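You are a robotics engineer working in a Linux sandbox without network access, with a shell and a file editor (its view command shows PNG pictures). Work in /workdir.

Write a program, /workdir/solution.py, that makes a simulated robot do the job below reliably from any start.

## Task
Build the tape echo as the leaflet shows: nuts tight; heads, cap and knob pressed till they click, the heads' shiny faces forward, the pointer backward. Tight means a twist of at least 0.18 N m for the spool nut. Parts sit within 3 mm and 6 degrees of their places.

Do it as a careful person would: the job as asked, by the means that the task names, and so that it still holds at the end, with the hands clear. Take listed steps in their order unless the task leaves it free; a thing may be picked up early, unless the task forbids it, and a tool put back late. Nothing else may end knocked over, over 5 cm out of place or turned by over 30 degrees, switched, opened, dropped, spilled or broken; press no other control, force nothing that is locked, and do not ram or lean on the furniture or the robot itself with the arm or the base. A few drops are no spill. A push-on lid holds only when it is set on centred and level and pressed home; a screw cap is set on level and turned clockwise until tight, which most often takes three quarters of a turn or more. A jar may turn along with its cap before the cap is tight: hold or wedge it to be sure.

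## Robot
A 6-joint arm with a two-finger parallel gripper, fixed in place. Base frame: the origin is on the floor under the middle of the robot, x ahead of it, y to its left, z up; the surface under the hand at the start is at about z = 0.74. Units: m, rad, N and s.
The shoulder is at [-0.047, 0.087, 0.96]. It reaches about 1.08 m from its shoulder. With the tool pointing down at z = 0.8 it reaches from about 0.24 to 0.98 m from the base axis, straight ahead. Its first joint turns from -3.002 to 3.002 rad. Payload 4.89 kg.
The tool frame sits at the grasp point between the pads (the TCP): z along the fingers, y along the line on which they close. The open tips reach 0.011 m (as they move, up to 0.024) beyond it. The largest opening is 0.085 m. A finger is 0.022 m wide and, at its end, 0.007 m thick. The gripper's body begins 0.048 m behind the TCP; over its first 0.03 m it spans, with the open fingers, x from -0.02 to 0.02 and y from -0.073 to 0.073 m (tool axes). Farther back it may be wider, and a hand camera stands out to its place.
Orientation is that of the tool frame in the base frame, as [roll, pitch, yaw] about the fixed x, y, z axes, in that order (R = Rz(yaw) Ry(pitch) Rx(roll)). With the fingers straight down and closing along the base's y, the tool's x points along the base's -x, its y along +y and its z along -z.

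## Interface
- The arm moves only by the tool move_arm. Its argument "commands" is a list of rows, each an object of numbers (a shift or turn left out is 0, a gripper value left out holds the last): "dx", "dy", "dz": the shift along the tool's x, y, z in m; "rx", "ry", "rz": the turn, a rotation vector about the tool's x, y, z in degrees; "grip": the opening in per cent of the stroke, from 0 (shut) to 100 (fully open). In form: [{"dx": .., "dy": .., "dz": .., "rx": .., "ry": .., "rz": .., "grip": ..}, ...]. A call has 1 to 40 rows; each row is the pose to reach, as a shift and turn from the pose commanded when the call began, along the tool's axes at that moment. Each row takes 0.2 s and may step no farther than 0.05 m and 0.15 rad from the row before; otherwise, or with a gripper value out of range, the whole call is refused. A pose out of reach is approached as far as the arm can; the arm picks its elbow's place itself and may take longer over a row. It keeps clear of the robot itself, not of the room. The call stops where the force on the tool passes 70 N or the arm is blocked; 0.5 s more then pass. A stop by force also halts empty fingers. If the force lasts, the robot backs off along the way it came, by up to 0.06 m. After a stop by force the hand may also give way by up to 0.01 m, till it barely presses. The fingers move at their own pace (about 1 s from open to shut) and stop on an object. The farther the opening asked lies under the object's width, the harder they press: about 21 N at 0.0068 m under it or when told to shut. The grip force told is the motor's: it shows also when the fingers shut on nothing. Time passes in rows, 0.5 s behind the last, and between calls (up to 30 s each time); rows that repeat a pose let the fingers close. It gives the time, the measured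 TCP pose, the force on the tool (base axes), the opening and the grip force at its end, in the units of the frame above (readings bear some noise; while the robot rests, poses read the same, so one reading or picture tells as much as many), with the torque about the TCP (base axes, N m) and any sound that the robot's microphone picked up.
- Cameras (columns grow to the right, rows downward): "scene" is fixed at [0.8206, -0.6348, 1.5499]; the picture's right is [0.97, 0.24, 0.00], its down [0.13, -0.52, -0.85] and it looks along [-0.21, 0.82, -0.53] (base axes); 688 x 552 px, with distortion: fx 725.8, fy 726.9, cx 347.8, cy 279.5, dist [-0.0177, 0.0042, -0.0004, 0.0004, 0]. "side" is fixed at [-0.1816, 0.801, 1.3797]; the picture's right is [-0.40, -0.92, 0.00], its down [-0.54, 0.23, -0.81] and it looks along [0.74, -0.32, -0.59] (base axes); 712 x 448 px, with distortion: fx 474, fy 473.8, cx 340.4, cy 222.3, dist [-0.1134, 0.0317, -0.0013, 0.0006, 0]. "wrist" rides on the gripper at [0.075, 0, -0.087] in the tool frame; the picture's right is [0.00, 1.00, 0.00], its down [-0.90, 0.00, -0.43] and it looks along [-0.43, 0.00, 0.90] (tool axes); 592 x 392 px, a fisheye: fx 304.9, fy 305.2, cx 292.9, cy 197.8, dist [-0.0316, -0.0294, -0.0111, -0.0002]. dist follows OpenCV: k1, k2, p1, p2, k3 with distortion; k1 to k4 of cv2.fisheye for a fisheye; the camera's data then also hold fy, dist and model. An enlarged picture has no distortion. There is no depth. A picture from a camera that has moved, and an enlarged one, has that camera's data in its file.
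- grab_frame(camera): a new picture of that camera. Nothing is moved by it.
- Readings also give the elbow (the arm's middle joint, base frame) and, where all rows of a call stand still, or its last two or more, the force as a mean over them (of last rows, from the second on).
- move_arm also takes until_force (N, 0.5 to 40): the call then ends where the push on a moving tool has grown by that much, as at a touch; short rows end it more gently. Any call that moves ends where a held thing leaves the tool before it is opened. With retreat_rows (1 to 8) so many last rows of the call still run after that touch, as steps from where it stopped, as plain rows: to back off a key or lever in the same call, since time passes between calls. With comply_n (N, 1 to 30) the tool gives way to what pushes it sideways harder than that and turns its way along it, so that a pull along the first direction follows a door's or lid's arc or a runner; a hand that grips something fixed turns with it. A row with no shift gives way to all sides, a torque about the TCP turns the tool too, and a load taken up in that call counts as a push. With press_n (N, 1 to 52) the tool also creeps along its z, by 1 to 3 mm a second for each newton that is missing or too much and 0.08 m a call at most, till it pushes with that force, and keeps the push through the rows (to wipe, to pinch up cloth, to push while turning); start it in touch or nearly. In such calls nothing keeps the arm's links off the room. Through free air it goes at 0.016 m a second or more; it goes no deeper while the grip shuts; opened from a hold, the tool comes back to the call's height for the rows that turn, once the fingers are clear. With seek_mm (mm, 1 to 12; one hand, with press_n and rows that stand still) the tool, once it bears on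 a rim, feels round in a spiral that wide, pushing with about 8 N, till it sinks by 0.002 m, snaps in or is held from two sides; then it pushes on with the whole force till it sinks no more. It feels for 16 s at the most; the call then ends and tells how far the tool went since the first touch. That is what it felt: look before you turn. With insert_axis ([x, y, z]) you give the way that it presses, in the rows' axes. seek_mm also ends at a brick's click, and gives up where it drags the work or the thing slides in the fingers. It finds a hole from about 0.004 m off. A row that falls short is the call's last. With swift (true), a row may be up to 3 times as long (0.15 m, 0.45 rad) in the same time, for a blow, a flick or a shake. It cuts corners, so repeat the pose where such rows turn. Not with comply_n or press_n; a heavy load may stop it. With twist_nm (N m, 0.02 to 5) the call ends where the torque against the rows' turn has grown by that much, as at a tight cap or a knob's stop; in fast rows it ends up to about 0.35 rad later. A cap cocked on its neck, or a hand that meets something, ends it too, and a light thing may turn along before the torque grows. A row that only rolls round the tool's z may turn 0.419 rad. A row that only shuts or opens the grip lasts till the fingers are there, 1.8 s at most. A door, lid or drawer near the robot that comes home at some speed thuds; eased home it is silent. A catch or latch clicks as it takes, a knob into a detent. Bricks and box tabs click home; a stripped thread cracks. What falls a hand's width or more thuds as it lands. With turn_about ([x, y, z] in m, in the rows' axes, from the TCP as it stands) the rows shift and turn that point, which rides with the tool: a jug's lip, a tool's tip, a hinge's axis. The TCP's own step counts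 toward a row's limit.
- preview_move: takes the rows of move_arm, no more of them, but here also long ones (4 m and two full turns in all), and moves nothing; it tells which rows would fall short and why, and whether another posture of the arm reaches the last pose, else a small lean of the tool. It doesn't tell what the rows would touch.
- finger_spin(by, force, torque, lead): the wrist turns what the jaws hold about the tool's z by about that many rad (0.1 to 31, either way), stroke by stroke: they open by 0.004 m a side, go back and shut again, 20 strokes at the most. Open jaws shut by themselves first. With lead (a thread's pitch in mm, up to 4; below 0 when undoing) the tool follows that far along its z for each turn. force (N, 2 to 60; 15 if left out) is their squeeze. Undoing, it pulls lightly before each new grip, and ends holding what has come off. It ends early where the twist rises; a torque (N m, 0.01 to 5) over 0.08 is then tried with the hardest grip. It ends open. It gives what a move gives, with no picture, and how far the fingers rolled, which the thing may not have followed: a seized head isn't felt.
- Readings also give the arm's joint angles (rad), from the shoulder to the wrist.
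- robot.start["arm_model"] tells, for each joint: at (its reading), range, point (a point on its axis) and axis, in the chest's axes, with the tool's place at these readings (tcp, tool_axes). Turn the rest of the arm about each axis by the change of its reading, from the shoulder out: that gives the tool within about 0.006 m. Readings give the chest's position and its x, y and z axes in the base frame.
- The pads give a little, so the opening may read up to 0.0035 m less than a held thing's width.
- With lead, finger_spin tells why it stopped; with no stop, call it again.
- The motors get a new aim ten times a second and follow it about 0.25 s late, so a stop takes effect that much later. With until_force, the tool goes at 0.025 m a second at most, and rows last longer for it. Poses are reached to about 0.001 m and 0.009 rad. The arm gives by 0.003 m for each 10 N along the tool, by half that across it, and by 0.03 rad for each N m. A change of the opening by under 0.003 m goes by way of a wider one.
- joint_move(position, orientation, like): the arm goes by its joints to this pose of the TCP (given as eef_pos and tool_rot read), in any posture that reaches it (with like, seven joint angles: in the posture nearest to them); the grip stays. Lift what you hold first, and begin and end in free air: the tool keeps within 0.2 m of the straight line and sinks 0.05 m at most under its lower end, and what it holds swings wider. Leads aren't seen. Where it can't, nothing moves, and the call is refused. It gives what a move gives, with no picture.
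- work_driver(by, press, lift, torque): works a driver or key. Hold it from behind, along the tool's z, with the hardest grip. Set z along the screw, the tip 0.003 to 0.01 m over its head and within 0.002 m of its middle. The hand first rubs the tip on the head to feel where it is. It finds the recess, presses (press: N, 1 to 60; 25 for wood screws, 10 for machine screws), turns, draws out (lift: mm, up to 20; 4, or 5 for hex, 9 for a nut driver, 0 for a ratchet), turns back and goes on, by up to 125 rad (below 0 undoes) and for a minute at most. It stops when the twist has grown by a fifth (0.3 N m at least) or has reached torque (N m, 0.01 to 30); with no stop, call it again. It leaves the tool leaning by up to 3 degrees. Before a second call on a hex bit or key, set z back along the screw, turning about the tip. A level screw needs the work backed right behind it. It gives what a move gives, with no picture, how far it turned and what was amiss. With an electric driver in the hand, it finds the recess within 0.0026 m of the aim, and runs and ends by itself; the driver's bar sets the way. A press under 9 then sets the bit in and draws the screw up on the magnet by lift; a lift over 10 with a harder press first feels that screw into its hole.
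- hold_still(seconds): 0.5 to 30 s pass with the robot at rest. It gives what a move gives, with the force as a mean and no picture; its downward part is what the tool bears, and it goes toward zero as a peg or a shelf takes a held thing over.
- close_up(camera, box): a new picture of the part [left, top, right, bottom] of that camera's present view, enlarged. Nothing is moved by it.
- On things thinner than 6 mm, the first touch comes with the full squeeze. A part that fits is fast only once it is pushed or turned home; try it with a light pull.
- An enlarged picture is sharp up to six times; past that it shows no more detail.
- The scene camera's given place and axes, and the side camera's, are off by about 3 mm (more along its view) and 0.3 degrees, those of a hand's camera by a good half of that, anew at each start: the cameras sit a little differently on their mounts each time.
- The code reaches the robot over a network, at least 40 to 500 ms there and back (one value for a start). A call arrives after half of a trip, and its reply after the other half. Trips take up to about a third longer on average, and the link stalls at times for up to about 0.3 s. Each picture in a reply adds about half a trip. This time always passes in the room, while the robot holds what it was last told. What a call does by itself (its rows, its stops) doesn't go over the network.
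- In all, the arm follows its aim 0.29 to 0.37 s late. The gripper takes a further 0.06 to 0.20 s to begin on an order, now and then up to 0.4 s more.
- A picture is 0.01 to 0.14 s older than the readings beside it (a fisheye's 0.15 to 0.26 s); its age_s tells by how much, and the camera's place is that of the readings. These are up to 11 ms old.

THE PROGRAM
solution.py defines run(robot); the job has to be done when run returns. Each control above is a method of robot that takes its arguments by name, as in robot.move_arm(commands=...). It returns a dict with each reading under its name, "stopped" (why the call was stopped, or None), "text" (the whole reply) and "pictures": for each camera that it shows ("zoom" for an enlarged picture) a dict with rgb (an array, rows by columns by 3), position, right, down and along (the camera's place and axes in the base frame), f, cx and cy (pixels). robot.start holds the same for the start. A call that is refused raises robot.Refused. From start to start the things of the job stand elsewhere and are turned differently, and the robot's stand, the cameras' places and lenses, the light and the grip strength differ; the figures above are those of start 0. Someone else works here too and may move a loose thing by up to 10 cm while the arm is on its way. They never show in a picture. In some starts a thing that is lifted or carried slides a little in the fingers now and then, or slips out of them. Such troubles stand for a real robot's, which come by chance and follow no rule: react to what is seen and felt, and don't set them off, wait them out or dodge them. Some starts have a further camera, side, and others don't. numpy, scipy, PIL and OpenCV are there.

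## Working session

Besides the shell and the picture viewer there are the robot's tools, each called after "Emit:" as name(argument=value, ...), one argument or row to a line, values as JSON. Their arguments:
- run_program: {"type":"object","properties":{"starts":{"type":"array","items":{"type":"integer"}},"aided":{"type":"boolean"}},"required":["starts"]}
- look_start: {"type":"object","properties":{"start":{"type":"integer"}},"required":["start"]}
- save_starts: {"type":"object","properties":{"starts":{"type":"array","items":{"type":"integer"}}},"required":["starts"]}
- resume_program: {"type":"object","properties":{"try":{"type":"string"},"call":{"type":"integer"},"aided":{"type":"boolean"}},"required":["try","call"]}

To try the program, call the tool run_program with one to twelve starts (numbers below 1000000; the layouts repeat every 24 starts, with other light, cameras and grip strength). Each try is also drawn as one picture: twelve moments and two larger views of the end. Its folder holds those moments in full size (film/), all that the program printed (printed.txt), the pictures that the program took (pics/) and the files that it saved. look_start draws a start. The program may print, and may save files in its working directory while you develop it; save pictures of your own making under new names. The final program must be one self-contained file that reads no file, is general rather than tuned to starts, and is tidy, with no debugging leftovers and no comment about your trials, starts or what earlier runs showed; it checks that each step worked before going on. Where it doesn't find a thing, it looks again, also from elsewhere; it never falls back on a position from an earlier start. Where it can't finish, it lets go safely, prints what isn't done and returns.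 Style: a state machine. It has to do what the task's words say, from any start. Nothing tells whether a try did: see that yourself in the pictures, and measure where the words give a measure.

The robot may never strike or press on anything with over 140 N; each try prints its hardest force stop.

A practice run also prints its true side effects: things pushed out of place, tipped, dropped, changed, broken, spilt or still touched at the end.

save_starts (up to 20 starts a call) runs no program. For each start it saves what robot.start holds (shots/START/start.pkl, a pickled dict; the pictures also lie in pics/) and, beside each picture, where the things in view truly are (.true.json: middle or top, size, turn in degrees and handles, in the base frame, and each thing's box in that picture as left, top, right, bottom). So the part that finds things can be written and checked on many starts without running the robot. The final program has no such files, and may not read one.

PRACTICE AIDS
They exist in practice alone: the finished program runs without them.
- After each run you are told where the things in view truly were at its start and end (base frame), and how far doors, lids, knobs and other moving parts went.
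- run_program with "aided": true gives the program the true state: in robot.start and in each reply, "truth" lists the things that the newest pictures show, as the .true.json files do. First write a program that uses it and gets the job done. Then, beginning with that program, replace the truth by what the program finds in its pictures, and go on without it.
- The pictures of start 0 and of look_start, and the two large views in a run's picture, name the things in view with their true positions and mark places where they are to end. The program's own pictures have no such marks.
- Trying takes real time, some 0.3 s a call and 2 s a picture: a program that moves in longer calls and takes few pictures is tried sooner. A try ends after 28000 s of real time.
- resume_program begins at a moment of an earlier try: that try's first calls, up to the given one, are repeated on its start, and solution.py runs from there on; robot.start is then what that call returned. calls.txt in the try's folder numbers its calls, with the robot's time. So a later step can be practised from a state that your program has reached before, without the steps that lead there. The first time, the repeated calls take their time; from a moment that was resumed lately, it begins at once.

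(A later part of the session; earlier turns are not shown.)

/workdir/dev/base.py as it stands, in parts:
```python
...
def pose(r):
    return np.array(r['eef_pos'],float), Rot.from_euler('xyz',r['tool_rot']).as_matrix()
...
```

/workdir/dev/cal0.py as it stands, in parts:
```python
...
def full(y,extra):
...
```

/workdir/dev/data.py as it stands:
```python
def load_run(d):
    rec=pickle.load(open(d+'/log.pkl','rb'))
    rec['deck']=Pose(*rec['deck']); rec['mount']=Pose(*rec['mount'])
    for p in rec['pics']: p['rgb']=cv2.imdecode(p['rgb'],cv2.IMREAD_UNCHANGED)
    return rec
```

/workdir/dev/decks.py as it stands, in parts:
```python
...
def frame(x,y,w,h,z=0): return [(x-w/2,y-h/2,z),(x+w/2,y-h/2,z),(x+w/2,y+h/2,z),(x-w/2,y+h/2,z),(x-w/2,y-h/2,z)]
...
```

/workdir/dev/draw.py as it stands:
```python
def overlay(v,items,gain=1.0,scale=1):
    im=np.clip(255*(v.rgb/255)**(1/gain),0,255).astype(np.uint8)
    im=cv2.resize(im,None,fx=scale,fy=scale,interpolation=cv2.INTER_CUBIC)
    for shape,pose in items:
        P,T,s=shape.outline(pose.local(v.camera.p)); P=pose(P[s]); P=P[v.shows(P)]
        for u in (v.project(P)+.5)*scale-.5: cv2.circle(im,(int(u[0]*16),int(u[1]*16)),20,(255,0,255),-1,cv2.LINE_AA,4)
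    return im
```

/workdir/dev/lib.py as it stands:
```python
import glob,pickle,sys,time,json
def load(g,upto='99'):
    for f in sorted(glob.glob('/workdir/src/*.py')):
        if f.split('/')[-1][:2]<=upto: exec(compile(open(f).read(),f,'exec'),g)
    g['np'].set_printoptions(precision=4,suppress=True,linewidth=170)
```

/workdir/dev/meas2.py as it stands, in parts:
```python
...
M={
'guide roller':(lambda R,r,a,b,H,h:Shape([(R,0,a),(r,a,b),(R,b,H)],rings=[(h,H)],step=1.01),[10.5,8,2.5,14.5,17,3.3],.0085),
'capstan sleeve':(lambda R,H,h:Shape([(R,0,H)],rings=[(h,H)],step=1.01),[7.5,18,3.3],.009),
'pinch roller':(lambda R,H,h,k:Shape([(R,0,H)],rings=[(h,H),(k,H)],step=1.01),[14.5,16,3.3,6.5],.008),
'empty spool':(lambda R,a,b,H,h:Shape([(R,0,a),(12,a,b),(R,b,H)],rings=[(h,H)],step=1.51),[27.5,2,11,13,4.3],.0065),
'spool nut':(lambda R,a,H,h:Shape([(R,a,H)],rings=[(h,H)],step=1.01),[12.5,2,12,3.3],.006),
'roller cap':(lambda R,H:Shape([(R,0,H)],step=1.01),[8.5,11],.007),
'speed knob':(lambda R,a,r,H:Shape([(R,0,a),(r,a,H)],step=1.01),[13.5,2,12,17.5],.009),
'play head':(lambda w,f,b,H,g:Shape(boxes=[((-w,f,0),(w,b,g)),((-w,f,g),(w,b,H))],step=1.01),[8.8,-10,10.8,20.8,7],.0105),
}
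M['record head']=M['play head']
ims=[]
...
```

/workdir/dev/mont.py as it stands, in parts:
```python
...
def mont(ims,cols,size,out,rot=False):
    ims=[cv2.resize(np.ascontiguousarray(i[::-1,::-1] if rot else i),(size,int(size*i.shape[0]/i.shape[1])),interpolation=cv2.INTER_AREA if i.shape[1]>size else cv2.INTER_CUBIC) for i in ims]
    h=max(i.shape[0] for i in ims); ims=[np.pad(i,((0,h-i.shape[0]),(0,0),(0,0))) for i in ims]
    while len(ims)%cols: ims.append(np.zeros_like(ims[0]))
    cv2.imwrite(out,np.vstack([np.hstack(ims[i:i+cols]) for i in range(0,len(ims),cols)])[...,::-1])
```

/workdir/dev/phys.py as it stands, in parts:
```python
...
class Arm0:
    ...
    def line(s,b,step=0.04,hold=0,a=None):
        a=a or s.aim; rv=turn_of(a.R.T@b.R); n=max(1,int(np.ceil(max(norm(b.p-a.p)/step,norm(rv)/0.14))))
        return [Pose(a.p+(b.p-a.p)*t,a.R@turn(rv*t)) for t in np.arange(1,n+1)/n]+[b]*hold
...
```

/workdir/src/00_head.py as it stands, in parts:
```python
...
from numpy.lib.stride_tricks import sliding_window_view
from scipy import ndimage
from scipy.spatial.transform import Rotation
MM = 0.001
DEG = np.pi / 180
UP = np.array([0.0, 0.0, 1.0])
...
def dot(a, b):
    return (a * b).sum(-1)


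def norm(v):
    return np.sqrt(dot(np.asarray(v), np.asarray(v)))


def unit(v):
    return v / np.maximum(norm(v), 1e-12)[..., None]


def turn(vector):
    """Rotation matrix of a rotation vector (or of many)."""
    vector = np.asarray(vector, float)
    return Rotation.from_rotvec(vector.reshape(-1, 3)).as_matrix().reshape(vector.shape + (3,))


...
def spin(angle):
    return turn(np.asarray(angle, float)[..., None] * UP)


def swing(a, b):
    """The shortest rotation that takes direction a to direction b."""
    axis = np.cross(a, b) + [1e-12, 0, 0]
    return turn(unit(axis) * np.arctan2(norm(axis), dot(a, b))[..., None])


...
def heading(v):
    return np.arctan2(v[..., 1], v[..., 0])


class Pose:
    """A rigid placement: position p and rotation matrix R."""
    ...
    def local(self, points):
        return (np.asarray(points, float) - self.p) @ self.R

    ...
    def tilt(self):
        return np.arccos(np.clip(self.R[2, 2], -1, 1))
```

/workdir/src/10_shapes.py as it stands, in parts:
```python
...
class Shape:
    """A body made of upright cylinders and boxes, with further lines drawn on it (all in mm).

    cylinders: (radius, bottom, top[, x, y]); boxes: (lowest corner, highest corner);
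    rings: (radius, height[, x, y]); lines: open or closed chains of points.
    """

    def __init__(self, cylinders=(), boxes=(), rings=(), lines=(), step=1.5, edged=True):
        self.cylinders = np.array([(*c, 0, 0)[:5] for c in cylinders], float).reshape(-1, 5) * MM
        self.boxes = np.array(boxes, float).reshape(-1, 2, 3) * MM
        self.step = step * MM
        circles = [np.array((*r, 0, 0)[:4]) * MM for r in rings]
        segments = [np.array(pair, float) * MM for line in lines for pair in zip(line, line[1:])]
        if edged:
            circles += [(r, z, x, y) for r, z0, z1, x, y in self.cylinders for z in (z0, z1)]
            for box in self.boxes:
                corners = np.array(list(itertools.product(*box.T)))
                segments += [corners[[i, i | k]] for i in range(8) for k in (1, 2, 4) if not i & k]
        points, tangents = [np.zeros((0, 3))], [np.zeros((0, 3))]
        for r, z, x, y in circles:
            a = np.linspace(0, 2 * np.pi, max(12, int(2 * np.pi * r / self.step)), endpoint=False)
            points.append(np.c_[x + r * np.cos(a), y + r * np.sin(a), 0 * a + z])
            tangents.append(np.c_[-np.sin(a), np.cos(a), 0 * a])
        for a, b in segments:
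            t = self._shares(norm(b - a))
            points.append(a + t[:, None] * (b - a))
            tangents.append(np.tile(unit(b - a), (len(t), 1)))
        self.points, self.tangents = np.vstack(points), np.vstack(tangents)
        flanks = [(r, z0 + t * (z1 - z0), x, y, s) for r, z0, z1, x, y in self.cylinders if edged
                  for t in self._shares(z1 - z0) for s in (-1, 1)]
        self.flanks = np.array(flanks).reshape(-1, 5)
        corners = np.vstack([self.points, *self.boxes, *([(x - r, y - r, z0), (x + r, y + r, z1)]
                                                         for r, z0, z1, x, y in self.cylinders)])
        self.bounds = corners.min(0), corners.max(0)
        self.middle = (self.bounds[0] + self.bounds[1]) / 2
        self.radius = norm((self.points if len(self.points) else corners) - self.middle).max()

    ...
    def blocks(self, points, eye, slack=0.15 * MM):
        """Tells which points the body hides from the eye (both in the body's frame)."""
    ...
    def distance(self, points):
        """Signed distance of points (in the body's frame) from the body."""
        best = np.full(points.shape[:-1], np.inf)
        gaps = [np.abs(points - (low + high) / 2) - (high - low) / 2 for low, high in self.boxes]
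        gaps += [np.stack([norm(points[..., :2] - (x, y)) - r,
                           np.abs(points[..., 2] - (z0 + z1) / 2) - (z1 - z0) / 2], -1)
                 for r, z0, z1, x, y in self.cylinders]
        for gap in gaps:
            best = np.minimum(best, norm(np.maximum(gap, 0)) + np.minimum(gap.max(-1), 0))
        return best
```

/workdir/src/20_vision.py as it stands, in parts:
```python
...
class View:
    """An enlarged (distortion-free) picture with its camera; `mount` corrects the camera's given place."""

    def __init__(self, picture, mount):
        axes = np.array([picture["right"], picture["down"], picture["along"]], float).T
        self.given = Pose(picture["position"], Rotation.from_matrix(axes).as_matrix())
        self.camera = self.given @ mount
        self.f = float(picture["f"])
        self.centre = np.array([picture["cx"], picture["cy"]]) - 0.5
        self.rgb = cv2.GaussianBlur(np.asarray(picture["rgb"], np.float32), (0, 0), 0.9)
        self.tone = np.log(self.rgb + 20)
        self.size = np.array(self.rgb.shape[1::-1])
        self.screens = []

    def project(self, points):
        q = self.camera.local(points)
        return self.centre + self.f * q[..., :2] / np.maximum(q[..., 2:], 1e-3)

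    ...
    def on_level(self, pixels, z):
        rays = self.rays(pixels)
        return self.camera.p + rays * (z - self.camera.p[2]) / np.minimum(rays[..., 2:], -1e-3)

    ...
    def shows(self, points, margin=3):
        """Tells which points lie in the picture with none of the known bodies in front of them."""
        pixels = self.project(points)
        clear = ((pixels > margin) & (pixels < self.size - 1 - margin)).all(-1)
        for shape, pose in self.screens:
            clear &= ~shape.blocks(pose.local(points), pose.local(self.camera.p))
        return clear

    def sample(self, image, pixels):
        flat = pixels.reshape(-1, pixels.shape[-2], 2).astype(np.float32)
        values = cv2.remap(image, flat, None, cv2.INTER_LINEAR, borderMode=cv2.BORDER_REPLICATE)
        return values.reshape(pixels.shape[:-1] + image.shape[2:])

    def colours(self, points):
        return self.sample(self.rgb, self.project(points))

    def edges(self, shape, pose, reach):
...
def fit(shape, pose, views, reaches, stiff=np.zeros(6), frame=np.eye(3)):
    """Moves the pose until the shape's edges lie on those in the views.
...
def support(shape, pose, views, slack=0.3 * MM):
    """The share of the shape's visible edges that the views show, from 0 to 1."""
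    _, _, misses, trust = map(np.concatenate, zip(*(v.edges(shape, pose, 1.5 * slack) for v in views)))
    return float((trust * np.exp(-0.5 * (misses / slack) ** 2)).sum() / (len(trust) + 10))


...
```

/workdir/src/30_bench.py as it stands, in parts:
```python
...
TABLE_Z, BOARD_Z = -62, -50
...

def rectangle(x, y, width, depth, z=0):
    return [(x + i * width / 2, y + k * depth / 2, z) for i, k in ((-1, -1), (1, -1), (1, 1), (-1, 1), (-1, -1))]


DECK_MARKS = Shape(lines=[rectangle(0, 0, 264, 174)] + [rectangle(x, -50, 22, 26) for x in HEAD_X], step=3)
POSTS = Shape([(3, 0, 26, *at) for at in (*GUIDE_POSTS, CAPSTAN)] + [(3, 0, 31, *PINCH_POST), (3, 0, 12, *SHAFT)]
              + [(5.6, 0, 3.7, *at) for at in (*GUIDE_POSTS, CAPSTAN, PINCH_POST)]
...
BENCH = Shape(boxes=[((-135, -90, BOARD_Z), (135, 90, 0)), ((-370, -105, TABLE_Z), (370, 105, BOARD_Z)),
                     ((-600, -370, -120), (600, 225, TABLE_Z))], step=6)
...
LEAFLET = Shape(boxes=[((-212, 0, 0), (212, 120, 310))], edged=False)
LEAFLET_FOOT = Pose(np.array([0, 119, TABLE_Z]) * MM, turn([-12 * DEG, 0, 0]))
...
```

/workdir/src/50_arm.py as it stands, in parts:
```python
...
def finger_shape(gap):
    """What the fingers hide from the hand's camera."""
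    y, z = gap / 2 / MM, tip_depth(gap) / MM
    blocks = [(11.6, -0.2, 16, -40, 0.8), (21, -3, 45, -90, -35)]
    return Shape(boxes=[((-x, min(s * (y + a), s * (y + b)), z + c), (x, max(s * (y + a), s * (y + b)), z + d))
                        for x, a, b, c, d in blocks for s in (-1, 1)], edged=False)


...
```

View /tmp/o.png

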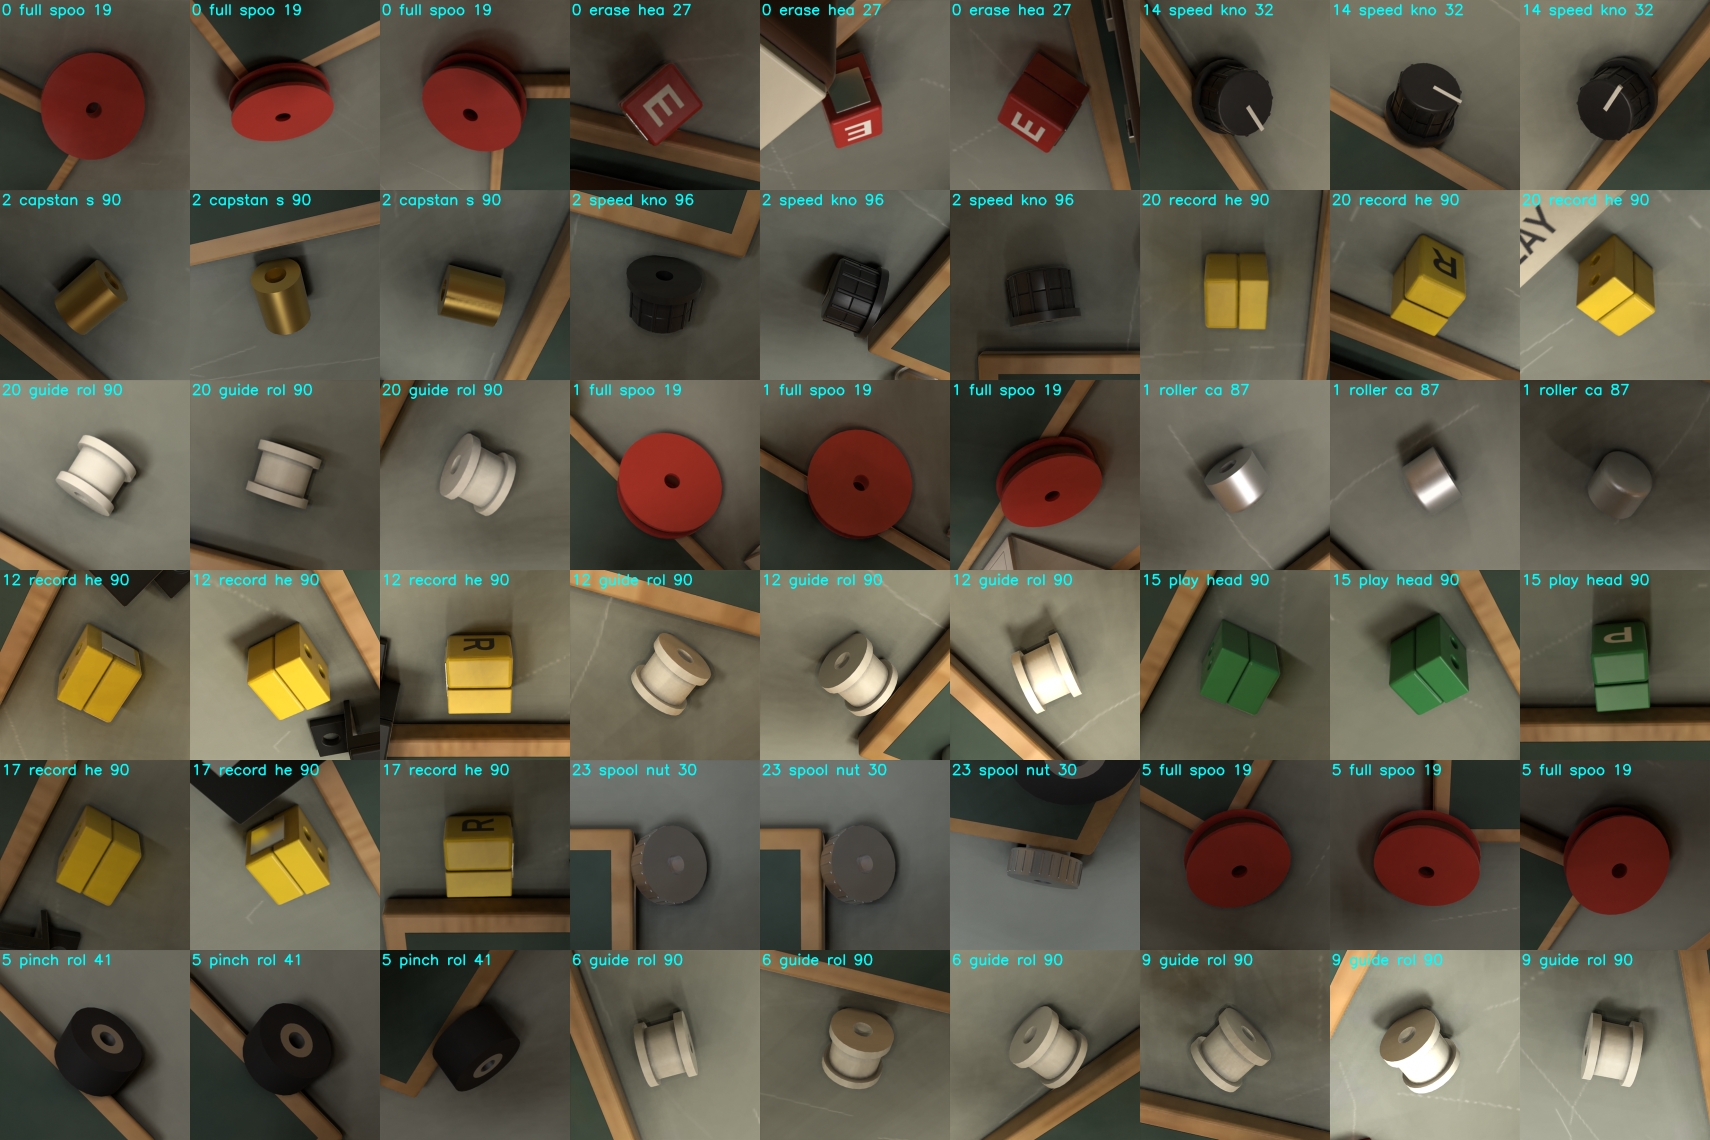

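```bash
cd /workdir && python3 - <<'EOF'
import re
s=open('src/10_shapes.py').read()
s=s.replace('''    cylinders: (radius, bottom, top[, x, y]); boxes: (lowest corner, highest corner);
    rings: (radius, height[, x, y]); lines: open or closed chains of points.
''','''    cylinders: (radius, bottom, top[, x, y]); boxes: (lowest corner, highest corner); lines: chains of points.
''')
s=s.replace("boxes=(), rings=(), lines=()","boxes=(), lines=()")
s=s.replace('''        circles = [np.array((*r, 0, 0)[:4]) * MM for r in rings]
''','''        circles = []
''')
s=s.replace('''            circles += [(r, z''','''            circles = [(r, z''')
s=s.replace('''            best = np.minimum(best, norm(np.maximum(gap, 0)) + np.minimum(gap.max(-1), 0))
        return best
''','''            best = np.minimum(best, norm(np.maximum(gap, 0)) + np.minimum(gap.max(-1), 0))
        return best

    def normals(self, points):
        probes = points[:, None] + 1e-5 * np.eye(3)
        return unit(self.distance(probes) - self.distance(points)[:, None])

    def skin(self):
        """Points spread over the body's surface."""
        axes = [np.arange(low - self.step / 3, high + self.step, self.step) for low, high in zip(*self.bounds)]
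        points = np.stack(np.meshgrid(*axes), -1).reshape(-1, 3)
        points = points[np.abs(self.distance(points)) < self.step / 2]
        return points - self.normals(points) * self.distance(points)[:, None]


def rectangle(x, y, width, depth, z=0):
    return [(x + i * width / 2, y + k * depth / 2, z) for i, k in ((-1, -1), (1, -1), (1, 1), (-1, 1), (-1, -1))]


def circle(radius, z, x=0, y=0):
    return [(x + radius * np.cos(a), y + radius * np.sin(a), z) for a in np.linspace(0, 2 * np.pi, 17)]
''')
open('src/10_shapes.py','w').write(s)
s=open('src/30_bench.py').read()
s=s.replace('''

def rectangle(x, y, width, depth, z=0):
    return [(x + i * width / 2, y + k * depth / 2, z) for i, k in ((-1, -1), (1, -1), (1, 1), (-1, 1), (-1, -1))]

''','')
open('src/30_bench.py','w').write(s)
s=open('src/20_vision.py').read()
s=s.replace('''    """An enlarged (distortion-free) picture with its camera; `mount` corrects the camera's given place."""

    def __init__(self, picture, mount):''','''    """An enlarged (distortion-free) picture with its camera.

    `mount` corrects the camera's given place, `white` is the colour that the deck's plate has in it.
    """

    def __init__(self, picture, mount=Pose(), white=np.zeros(3)):''')
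s=s.replace('''        self.screens = []
''','''        self.white, self.screens = white, []
''')
s=s.replace('''        return self.sample(self.rgb, self.project(points))
''','''        """Lightness, redness and blueness at the points, as logarithms and against the plate's colour."""
        red, green, blue = np.moveaxis(np.log(self.sample(self.rgb, self.project(points)) + 8), -1, 0)
        return np.stack([(red + green + blue) / 3, red - green, blue - green], -1) - self.white
''')
open('src/20_vision.py','w').write(s)
EOF
cat > src/40_parts.py <<'EOF'


# ---------------------------------------------------------------- the parts

# Colours as the lowest and the highest (lightness, redness, blueness); see View.colours.
RED = (-2.0, 0.4, -0.25), (0.5, 1.3, 0.25)
YELLOW = (-1.5, -0.02, -1.5), (0.5, 0.25, -0.5)
GREEN = (-2.0, -0.8, -0.55), (0.2, -0.33, -0.08)
BLUE = (-1.6, -0.6, 0.28), (0.5, -0.12, 0.7)
BRASS = (-1.4, -0.04, -0.75), (0.4, 0.28, -0.28)
WHITE = (-0.55, -0.08, -0.1), (0.8, 0.12, 0.2)
METAL = (-1.0, -0.08, -0.06), (0.8, 0.1, 0.2)
BLACK = (-2.5, -0.08, -0.15), (-0.85, 0.15, 0.25)
MIRROR = (-1.6, -0.15, -0.25), (0.8, 0.2, 0.25)
ANY = (-9, -9, -9), (9, 9, 9)

LETTER_E = [[(-4.5, -5.5), (4.4, -5.5), (4.4, -3.6), (-2.2, -3.6), (-2.2, -0.95), (3.7, -0.95), (3.7, 0.95),
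             (-2.2, 0.95), (-2.2, 3.6), (4.4, 3.6), (4.4, 5.5), (-4.5, 5.5)]]
LETTER_P = [[(-4.65, -5.5), (-2.35, -5.5), (-2.35, -1.6), (1.6, -1.6), (3.7, -0.6), (4.6, 2), (3.7, 4.6),
             (1.6, 5.5), (-4.65, 5.5)], [(-2.35, 0.25), (1.2, 0.25), (2.3, 2), (1.2, 3.65), (-2.35, 3.65)]]
LETTER_R = [[(-4.5, -5.15), (-2.3, -5.15), (-2.3, -1.2), (0.2, -1.2), (2.4, -5.15), (4.9, -5.15), (2.3, -0.7),
             (4.2, 0.8), (4.2, 3.4), (1.8, 5.15), (-4.5, 5.15)],
            [(-2.3, 0.5), (1.1, 0.5), (2.1, 2), (1.1, 3.45), (-2.3, 3.45)]]
TURNED, FLIPPED = np.diag([-1.0, -1, 1]), np.diag([1.0, -1, -1])


def likeness(colours, span):
    """How well colours lie within a span (..., 2, 3), from 0 to 1."""
    excess = np.maximum(np.maximum(span[..., 0, :] - colours, colours - span[..., 1, :]), 0) / (0.3, 0.1, 0.12)
    return np.exp(-dot(excess, excess))


class Kind:
    """A sort of part: its shape (from the middle of its underside), its paint and its symmetry.

    `patches` are (colour, outline) on its flat faces, later ones over earlier ones. A `round_` kind looks
    the same at any turn about its axis, and `same` is a half turn that leaves it as it was.
    """

    def __init__(self, name, colour, cylinders=(), boxes=(), patches=(), lines=(), round_=True, same=None, step=1.5):
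        self.name, self.round = name, round_
        self.same = np.array([np.eye(3)] + ([] if same is None else [same]))
        self.shape = Shape(cylinders, boxes, [outline for _, outline in patches] + list(lines), step)
        self.palette = list(dict.fromkeys([colour] + [paint for paint, _ in patches]))
        skin = self.shape.skin()
        self.hull = np.vstack([skin, self.shape.points])
        marks = [Shape(lines=[outline], step=0.5).points for _, outline in patches]
        marks = [np.stack(np.meshgrid(*(np.arange(low, high + 1e-6, 0.6 * step * MM) for low, high
                                        in zip(mark.min(0), mark.max(0)))), -1).reshape(-1, 3) for mark in marks]
        skin = np.vstack([skin[norm(skin[:, None] - self.shape.points).min(1) > 0.9 * step * MM], *marks])
        paint, keep = np.zeros(len(skin), int), np.ones(len(skin), bool)
        for patch, outline in patches:
            outline = np.array(outline)
            axis = np.ptp(outline, axis=0).argmin()
            flat = np.delete(outline, axis, 1).astype(np.float32)
            for i in np.flatnonzero(np.abs(skin[:, axis] / MM - outline[0, axis]) < 1):
                depth = cv2.pointPolygonTest(flat, tuple(np.delete(skin[i], axis) / MM), True)
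                paint[i] = self.palette.index(patch) if depth > 0 else paint[i]
                keep[i] &= abs(depth) > 0.5 and (depth < 0 or patch is not ANY)
        self.skin, self.paint = skin[keep], paint[keep]
        self.normals, self.palette = self.shape.normals(self.skin), np.array(self.palette)
        turns = spin(np.arange(0, 360, 10) * DEG)
        sides = swing(np.vstack([np.eye(3), -np.eye(3)]), UP)
        self.rests = self._distinct(turns @ sides[:, None])
        tilts = turn(np.array([13, 26, 39])[:, None, None] * DEG * turns[::3, :, 0])
        self.leanings = self._distinct(tilts[:, :, None] @ turns[::2])

    def _distinct(self, rotations):
        kept = rotations.reshape(-1, 3, 3)[:1]
        for R in rotations.reshape(-1, 3, 3):
            if self.angle(kept, R).min() > 4 * DEG:
                kept = np.concatenate([kept, [R]])
        return kept

    def angle(self, a, b):
        """The least angle between two ways of standing (of `a` there may be many)."""
        a = a[..., None, :, :] @ self.same
        cosine = dot(a[..., 2], b[:, 2]) if self.round else ((a * b).sum((-1, -2)) - 1) / 2
        return np.arccos(np.clip(cosine.max(-1), -1, 1))

    def faces(self, eye):
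        """Tells which points of the skin face the eyes (..., 3) in the part's frame."""
        eye = eye[..., None, :]
        return (dot(unit(eye - self.skin), self.normals) > 0.3) & ~self.shape.blocks(self.skin, eye)

    def evidence(self, pose, views):
        """How well the views bear out the pose by edges and by colours, from 0 to 1."""
        matches = []
        for view in views:
            seen = self.faces(pose.local(view.camera.p)) & view.shows(pose(self.skin))
            matches.append(likeness(view.colours(pose(self.skin)), self.palette[self.paint])[seen])
        matches = np.concatenate(matches)
        slack = 0.0022 * np.mean([norm(view.camera.p - pose.p) for view in views])
        return support(self.shape, pose, views, slack) * matches.sum() / (len(matches) + 5)


def bore(radius, height):
    return [(ANY, circle(radius, 0)), (ANY, circle(radius, height))]


def head(name, colour, ink, letter):
    plate = [(x, -11.3, z) for x, z, _ in rectangle(0, 15.25, 12, 8.5)]
    strokes = [(paint, [(x, y, 21) for x, y in line + line[:1]]) for paint, line in zip((ink, colour), letter)]
    return Kind(name, colour, boxes=[((-8.95, -11, 0), (8.95, 11, 20.5))], round_=False,
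                patches=[(MIRROR, plate), *strokes, *((ANY, circle(2.1, 0, 0, y)) for y in (-5, 5))],
                lines=[rectangle(0, 0, 17.9, 22, 9.8)])


def spool(name, colour, core):
    return Kind(name, colour, [(29, 0, 1.8), (core, 1.8, 11.2), (29, 11.2, 13)], patches=bore(4.4, 13),
                same=FLIPPED, step=2.5)


ERASE = head("erase head", RED, WHITE, LETTER_E)
RECORD = head("record head", YELLOW, BLACK, LETTER_R)
PLAY = head("play head", GREEN, WHITE, LETTER_P)
COVER = Kind("head cover", BLACK, round_=False, same=TURNED, step=3,
             boxes=[((-45.5, -17, 20), (45.5, 17, 28))]
             + [((x, -17, 0), (x + 2, 17, 20)) for x in (-45.5, 43.5)]
             + [((x, -10, 0), (x + 15, 10, 3.3)) for x in (-60.5, 45.5)],
             patches=[(METAL, rectangle(0, 0, 74, 6, 28.2))]
             + [(ANY, circle(3.75, z, x)) for x in (-53, 53) for z in (0, 3.3)])
ROLLER = Kind("guide roller", WHITE, [(11, 0, 3), (9, 3, 14), (11, 14, 17)], patches=bore(3.4, 17), same=FLIPPED)
SLEEVE = Kind("capstan sleeve", BRASS, [(8, 0, 18)], patches=bore(3.4, 18), same=FLIPPED)
PINCH = Kind("pinch roller", BLACK, [(15.5, 0, 16)], same=FLIPPED,
             patches=[(METAL, circle(7, z)) for z in (0, 16)] + bore(3.4, 16))
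CAP = Kind("roller cap", METAL, [(9, 0, 11.6)], patches=[(ANY, circle(3.3, 0))])
FULL_SPOOL, EMPTY_SPOOL = spool("full spool", RED, 25), spool("empty spool", BLUE, 10)
NUT = Kind("spool nut", METAL, [(7, 0, 3), (13, 3, 12)], patches=bore(3.3, 12))
KNOB = Kind("speed knob", BLACK, [(14, 0, 3), (11.8, 3, 17.5)], round_=False,
            patches=[(WHITE, rectangle(0, 6.65, 1.8, 11.7, 18)), (ANY, circle(3.3, 0))])
EOF
cat > /tmp/a.py <<'EOF'
import sys; sys.path.insert(0,'/workdir/dev')
from lib import *; t=time.time(); load(globals()); print(time.time()-t)
for k in (ERASE,RECORD,PLAY,COVER,ROLLER,SLEEVE,PINCH,CAP,FULL_SPOOL,EMPTY_SPOOL,NUT,KNOB):
    print(k.name,len(k.shape.points),len(k.skin),np.bincount(k.paint),len(k.rests),len(k.leanings),k.shape.radius)
EOF
python3 /tmp/a.py
```

```text
2.1570639610290527
erase head 320 756 [600 120  36] 216 648 0.01737471872274324
record head 317 771 [619 120  32] 216 648 0.01737471872274324
play head 313 797 [642 120  35] 216 648 0.01737471872274324
head cover 550 828 [684 144] 108 324 0.06270988269607193
guide roller 290 571 [571] 19 36 0.013901438774457844
capstan sleeve 98 452 [452] 19 36 0.012041594578792296
pinch roller 224 1323 [1071  252] 19 36 0.01744276354251241
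roller cap 90 368 [368] 38 36 0.01070700705145934
full spool 444 1221 [1221] 19 36 0.029719522203427166
empty spool 370 1332 [1332] 19 36 0.029719522203427166
spool nut 198 533 [533] 38 36 0.014317821063276356
speed knob 248 889 [877  12] 216 648 0.01664331697709324
```

```bash
cd /workdir && sed -i 's/^from scipy import ndimage$/from scipy import ndimage, sparse/' src/00_head.py && cat >> src/30_bench.py <<'EOF'


def floor_under(deck, points):
    """The height of the table, the board or the deck's plate under points."""
    local = deck.local(points)
    level = np.full(local.shape[:-1], TABLE_Z * MM)
    for low, high in BENCH.boxes[1::-1]:
        level[((local[..., :2] > low[:2]) & (local[..., :2] < high[:2])).all(-1)] = high[2]
    return deck.p[2] + level
EOF
cat > src/45_search.py <<'EOF'


# ---------------------------------------------------------------- finding parts in pictures

REACHES = np.array([2.5, 1.8, 1.3, 0.9, 0.7]) * MM
LEVEL, FREE = np.array([0, 0, 20, 200, 200, 0]), np.full(6, 0.3)


class Part:
    """A part as it was seen: `score` is the evidence for its pose, `lead` its margin over other poses."""

    def __init__(self, kind, pose, score=0.0):
        self.kind, self.pose, self.score, self.lead = kind, pose, score, 0.0

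    def middle(self):
        return self.pose(self.kind.shape.middle)

    def overlaps(self, other):
        return any(a.kind.shape.distance(a.pose.local(b.pose(b.kind.hull[::3]))).min() < -2.5 * MM
                   or norm(a.middle() - b.middle()) < 12 * MM for a, b in ((self, other), (other, self)))


def spots(view, deck, on_deck):
    """Places on the bench where the picture has edges in all directions, the most marked first."""
    scale = view.scale(view.on_level(view.size / 2, deck.p[2] + BOARD_Z * MM))
    shrink = min(1.0, 1 / (MM * scale))
    tone = cv2.resize(view.tone, None, fx=shrink, fy=shrink, interpolation=cv2.INTER_AREA)
    dy, dx = np.gradient(cv2.GaussianBlur(tone, (0, 0), 0.7), axis=(0, 1))
    energy = dot(dx, dx) + dot(dy, dy) + 0.06 ** 2
    xx, xy, yy = (cv2.GaussianBlur(dot(a, b) / energy, (0, 0), 8) for a, b in ((dx, dx), (dx, dy), (dy, dy)))
    strength = (xx + yy) / 2 - np.hypot((xx - yy) / 2, xy)
    rows, columns = np.nonzero((strength == ndimage.maximum_filter(strength, 11)) & (strength > 0.015))
    order = np.argsort(-strength[rows, columns])
    pixels = (np.c_[columns, rows][order] + 0.5) / shrink
    points = view.on_level(pixels, deck.p[2] + (BOARD_Z + 4) * MM)
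    high = view.on_level(pixels, deck.p[2] + 10 * MM)
    over_deck = floor_under(deck, high) > deck.p[2] - MM
    points[over_deck] = high[over_deck]
    x, y, _ = deck.local(points).T / MM
    return points[(np.abs(x) < 600) & (y > -380) & (y < 222) & view.shows(points, 8) & (on_deck | ~over_deck)]


def match(kind, view, point, rotations):
    """Slides the kind's outline and colours over the picture round a point, for each of the rotations.

    Gives for each rotation its best score and where the part's middle then seems to be.
    """
    cell, body, shift = kind.shape.radius / 14, 15, 11
    way = unit(point - view.camera.p)
    axes = (swing(view.camera.R[:, 2], way) @ view.camera.R)[:, :2]
    size = 2 * (body + shift) + 1
    ticks = (np.arange(2 * size) + 0.5 - size) * cell / 2
    grid = point + np.stack(np.meshgrid(ticks, ticks), -1) @ axes.T
    tone, colours = (cv2.resize(image.astype(np.float32), (size, size), interpolation=cv2.INTER_AREA)
                     for image in (view.sample(view.tone, view.project(grid)), view.colours(grid)))
    dy, dx = np.gradient(cv2.GaussianBlur(tone, (0, 0), 0.6), axis=(0, 1))
    slopes = np.array([norm(dy * np.cos(a) - dx * np.sin(a)) for a in np.arange(8) * np.pi / 8])
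    slopes = np.maximum(slopes - np.roll(slopes, 4, 0), 0)
    maps = np.concatenate([slopes / (slopes + 0.05), likeness(colours, kind.palette[:, None, None])])
    maps = np.where(view.shows(grid)[::2, ::2], maps, 0.15).astype(np.float32)
    windows = sliding_window_view(maps, (2 * shift + 1,) * 2, (1, 2)).reshape(-1, (2 * shift + 1) ** 2)

    eyes = kind.shape.middle + (view.camera.p - point) @ rotations
    flat = rotations.swapaxes(1, 2) @ axes

    def slide(points, layers, seen):
        columns, rows = np.moveaxis(np.rint((points - kind.shape.middle) @ flat / cell).astype(int) + body, -1, 0)
        cells = (layers * (2 * body + 1) + rows) * (2 * body + 1) + columns
        template = sparse.csr_matrix((np.ones(seen.sum(), np.float32), (np.nonzero(seen)[0], cells[seen])),
                                     (len(rotations), len(windows)))
        return template @ windows / (seen.sum(1)[:, None] + 1)

    points, tangents, seen = kind.shape.outline(eyes)
    scores = slide(points, np.rint(heading(tangents @ flat) * 8 / np.pi).astype(int) % 8, seen)
    scores *= slide(kind.skin, 8 + kind.paint, kind.faces(eyes))
    rows, columns = np.divmod(scores.argmax(1), 2 * shift + 1)
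    return scores.max(1), point + (np.c_[columns, rows] - shift) * cell @ axes.T


def standing(kind, R, eye, through, deck):
    """The poses in which a part, turned by R and seen with its middle in one direction, rests on something."""
    hull = (kind.hull - kind.shape.middle) @ R.T
    for level in deck.p[2] + np.array([0, BOARD_Z, TABLE_Z]) * MM:
        middle = eye + (through - eye) * (level - hull[:, 2].min() - eye[2]) / (through - eye)[2]
        borne = floor_under(deck, middle + 0.3 * hull).max() > level - MM
        if borne and BENCH.distance(deck.local(middle + hull)).min() > -5 * MM:
            yield Pose(middle - R @ kind.shape.middle, R)


def refine(kind, pose, views, stiff, reach=1.0):
    pose = fit(kind.shape, pose, views, REACHES * reach, stiff)
    return Part(kind, pose, kind.evidence(pose, views))


def guesses(kind, views, point, deck, leaning, count):
    """Fitted poses of a kind near a point in the first view, from the best few matches."""
    rotations = kind.leanings if leaning else kind.rests
    scores, middles = match(kind, views[0], point, rotations)
    reach = max(1.0, kind.shape.radius / (22 * MM))
    found, least = [], max(0.17, 0.75 * scores.max())
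    for _ in range(count):
        best = scores.argmax()
        if scores[best] < least:
            break
        scores[kind.angle(rotations, rotations[best]) < 25 * DEG] = 0
        for pose in standing(kind, rotations[best], views[0].camera.p, middles[best], deck):
            near = [view for view in views if view.shows(pose(kind.shape.middle), 10)]
            if near:
                pose = fit(kind.shape, pose, near, REACHES[:2] * 1.5 * reach, FREE if leaning else LEVEL)
                found.append(refine(kind, pose, near, FREE if leaning else LEVEL))
                found[-1].score *= 0.9 if leaning else 1
    return found


def recognise(kinds, views, point, deck):
    """The best account of what lies at a point in the first view, or None."""
    ticks = np.arange(-12, 13) * MM
    colours = views[0].colours(point + np.stack(np.meshgrid(ticks, ticks, 0), -1)[:, :, 0])
    kinds = [kind for kind in kinds if (likeness(colours, kind.palette[0]) > 0.7).mean() > 0.08]
    found = [part for kind in kinds for part in guesses(kind, views, point, deck, False, 2 if kind.round else 6)]
    around = floor_under(deck, point + np.array(circle(40, 0)) * MM)
    if max((part.score for part in found), default=0) < 0.6 and around.max() > around.min():
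        found += [part for kind in kinds for part in guesses(kind, views, point, deck, True, 2 if kind.round else 4)]
    return found
EOF
cat > dev/det.py <<'EOF'
import sys; sys.path.insert(0,'/workdir/dev')
from lib import *; load(globals()); exec(open('/workdir/dev/data.py').read()); exec(open('/workdir/dev/draw.py').read()); from mont import mont
KINDS=[ERASE,RECORD,PLAY,COVER,ROLLER,SLEEVE,PINCH,CAP,FULL_SPOOL,EMPTY_SPOOL,NUT,KNOB]
BYNAME={k.name:k for k in KINDS}
RUNS=sorted(glob.glob('/workdir/runs/014*')+glob.glob('/workdir/runs/015*'))
def setup(d):
    rec=load_run(d); deck=rec['deck']
    g=np.stack(np.meshgrid(np.arange(-120,121,8),np.arange(-80,81,8),0),-1).reshape(-1,3)*MM
    vs=[View(p,rec['mount']) for p in rec['pics'] if p['tag']=='deck']
    white=np.median(np.vstack([v.colours(deck(g))[v.shows(deck(g))] for v in vs]),0)
    for p in rec['pics']:
        v=p['view']=View(p,rec['mount'],white)
        v.screens=[(BENCH,deck),(LEAFLET,deck@LEAFLET_FOOT),(finger_shape(p['gap']),Pose(*p['tool']))]
    return rec
EOF
cat > /tmp/a.py <<'EOF'
exec(open('/workdir/dev/det.py').read())
for d in RUNS:
    rec=setup(d); deck=rec['deck']; T=rec['truth0']
    vs=[p['view'] for p in rec['pics'] if p['tag']=='survey']
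    t0=time.time(); S=[spots(v,deck,False) for v in vs]
    C=np.array([t['centre'] for t in T])
    al=np.vstack(S); D=norm((al[:,None]-C)[...,:2])
    print(d[-8:],len(T),len(al),'false',(D.min(1)>0.03).sum(),round(time.time()-t0,1),[(t['name'],round(m*1000)) for t,m in zip(T,D.min(0)) if m>0.007])
    if d.endswith('23'):
        ims=[]
        for v,s in zip(vs,S):
            im=overlay(v,[],1.3)
            for u in v.project(s): cv2.circle(im,(int(u[0]),int(u[1])),5,(255,0,255),-1)
            ims.append(im)
        mont(ims[:12],4,400,'/tmp/o.png')
EOF
python3 /tmp/a.py
```

```text
4_start0 15 129 false 76 0.3 [('head cover', 24)]
_start14 15 140 false 81 0.3 [('head cover', 33), ('speed knob', 9)]
4_start2 15 165 false 101 0.3 [('head cover', 21), ('capstan sleeve', 8)]
_start20 15 154 false 100 0.3 [('head cover', 31)]
5_start1 15 173 false 111 0.3 [('head cover', 28)]
_start12 15 131 false 76 0.3 [('record head', 8), ('head cover', 17)]
_start15 15 126 false 73 0.3 [('head cover', 23)]
_start17 15 150 false 94 0.3 [('record head', 10), ('head cover', 28), ('spool nut', 8), ('spool nut', 9)]
_start23 15 139 false 85 0.4 [('head cover', 30), ('roller cap', 9), ('spool nut', 14)]
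5_start5 15 141 false 83 0.3 [('spool nut', 8), ('head cover', 30)]
5_start6 15 137 false 82 0.4 [('head cover', 30), ('guide roller', 8)]
5_start9 15 152 false 94 0.3 [('head cover', 17)]
```

View /tmp/o.png

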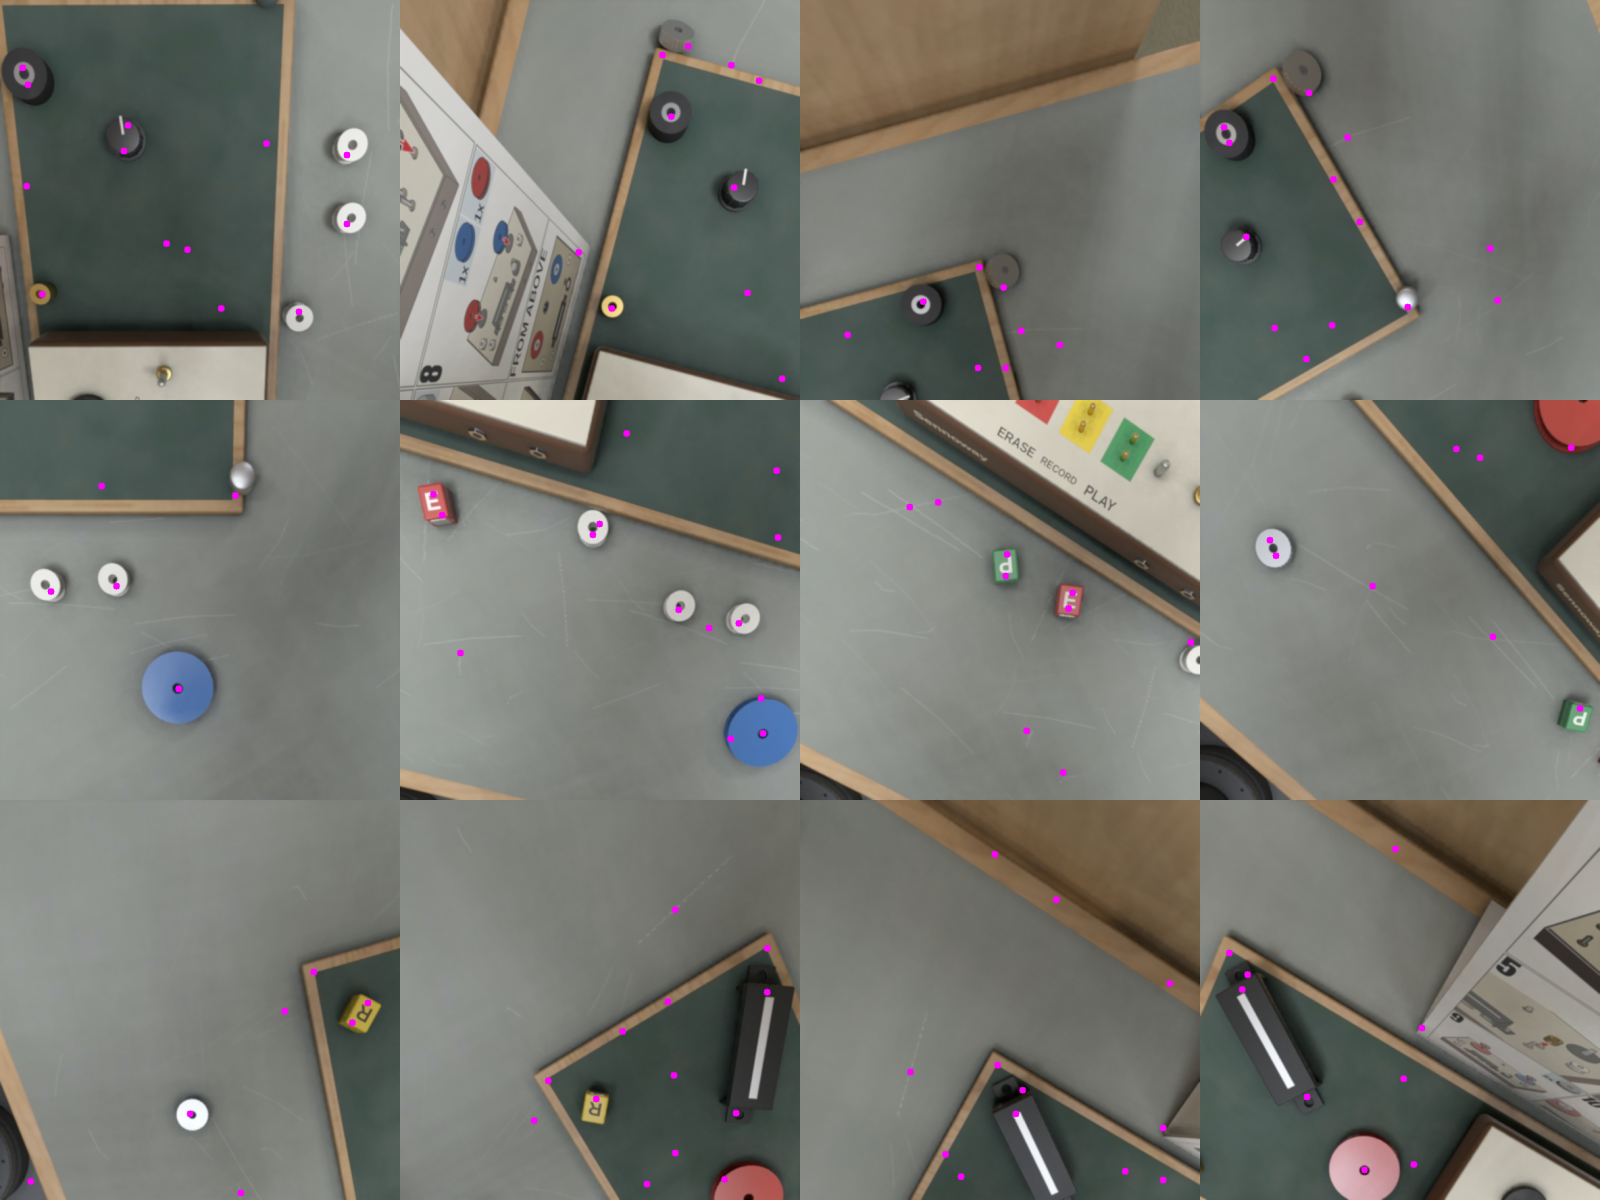

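```bash
cd /workdir && python3 - <<'EOF'
s=open('src/45_search.py').read()
s=s.replace("energy, (0, 0), 8)","energy, (0, 0), 9)")
s=s.replace('''    """Places on the bench where the picture has edges in all directions, the most marked first."""''','''    """Places on the bench where the picture has edges in all directions, each as (strength, point)."""''')
s=s.replace('''    order = np.argsort(-strength[rows, columns])
    pixels = (np.c_[columns, rows][order] + 0.5) / shrink
''','''    pixels = (np.c_[columns, rows] + 0.5) / shrink
''')
s=s.replace('''    return points[(np.abs(x) < 600) & (y > -380) & (y < 222) & view.shows(points, 8) & (on_deck | ~over_deck)]
''','''    good = (np.abs(x) < 600) & (y > -380) & (y < 222) & view.shows(points, 8) & (on_deck | ~over_deck)
    return list(zip(strength[rows, columns][good], points[good]))
''')
s=s.replace("kind.shape.radius / 14, 15, 11","kind.shape.radius / 14, 15, 15")
open('src/45_search.py','w').write(s)
EOF
cat > /tmp/a.py <<'EOF'
exec(open('/workdir/dev/det.py').read())
for d in RUNS[int(sys.argv[1])::2]:
    rec=setup(d); deck=rec['deck']; T=rec['truth0']
    vs=[p['view'] for p in rec['pics'] if p['tag']=='survey']
    t0=time.time(); S=sorted([(s,p,v) for v in vs for s,p in spots(v,deck,False)],key=lambda a:-a[0])
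    C=np.array([t['centre'] for t in T])
    done=[]; out=[]; fs=[]
    for s,p,v in S:
        if any(norm(p-q)<0.012 for q in done): continue
        done.append(p); i=norm((C-p)[:,:2]).argmin()
        if s<0.03: break
        F=sorted(recognise(KINDS,[v]+[w for w in vs if w is not v],p,deck),key=lambda a:-a.score)
        for f in F:
            e=norm(C-f.middle()); j=e.argmin()
            ok=T[j]['name']==f.kind.name and e[j]<0.004 and min(abs(f.pose.tilt()/DEG-T[j]['tilt']),999 if len(f.kind.same)<2 else abs(180-f.pose.tilt()/DEG-T[j]['tilt']))<10
            out.append((j,ok,f,e[j],s))
    print(d[-8:],len(done),round(time.time()-t0,1),'far false',sorted([(round(o[2].score,2),o[2].kind.name[:6]) for o in out if o[3]>0.03])[::-1][:3])
    for j,t in enumerate(T):
        g=max([o for o in out if o[0]==j and o[1]],key=lambda o:o[2].score,default=None); b=max([o for o in out if o[0]==j and not o[1] and o[3]<0.03],key=lambda o:o[2].score,default=None)
        if g is None or g[2].score<0.42 or (b and b[2].score>0.85*g[2].score) or g[4]<0.05:
            print('   ',t['name'],t['tilt'],g and (round(g[2].score,2),round(g[3]*1000,1),round(g[4],3)),b and (round(b[2].score,2),b[2].kind.name,round(b[2].pose.tilt()/DEG),round(b[3]*1000)))
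EOF
export OMP_NUM_THREADS=1 OPENBLAS_NUM_THREADS=1; (python3 /tmp/a.py 0 > /tmp/o0 2>&1 & python3 /tmp/a.py 1 > /tmp/o1 2>&1; wait); cat /tmp/o0 /tmp/o1 | sed 's/np.float[0-9]*//g'
```

```text
Still running in the background as job /tmp/bash_jobs.1000/cf9c1aff97b7 (pid 2970).
```

```bash
cat /tmp/o0 /tmp/o1; top -bn1 | head -15
```

```text
top - 17:34:56 up  1:41,  0 users,  load average: 2.38, 1.90, 1.10
Tasks: 78 total, 3 running, 75 sleep, 0 d-sleep, 0 stopped, 0 zombie
%Cpu(s):100.0 us,  0.0 sy,  0.0 ni,  0.0 id,  0.0 wa,  0.0 hi,  0.0 si,  0.0 st 
MiB Mem :   3987.3 total,   1823.0 free,   1945.7 used,    438.0 buff/cache     
MiB Swap:      0.0 total,      0.0 free,      0.0 used.   2041.5 avail Mem 

  PID USER      PR  NI    VIRT    RES    SHR S  %CPU  %MEM     TIME+ COMMAND
 2975 agent     20   0 1220308 845512  49672 R 101.1  20.7  10:02.18 python3.13
 2976 agent     20   0 1252584 876980  49828 R  96.3  21.5  10:03.51 python3.13
  439 root      20   0   26452  20872   5692 S   4.8   0.5   0:46.40 python3.13
 3111 agent     20   0    8484   5600   3344 R   4.8   0.1   0:00.01 top
    1 root      10 -10   67816  13128   9636 S   0.0   0.3   0:29.94 process_a+
    2 root      20   0       0      0      0 S   0.0   0.0   0:00.00 kthreadd
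    3 root      20   0       0      0      0 S   0.0   0.0   0:00.00 pool_work+
    4 root       0 -20       0      0      0 I   0.0   0.0   0:00.00 kworker/R+
```

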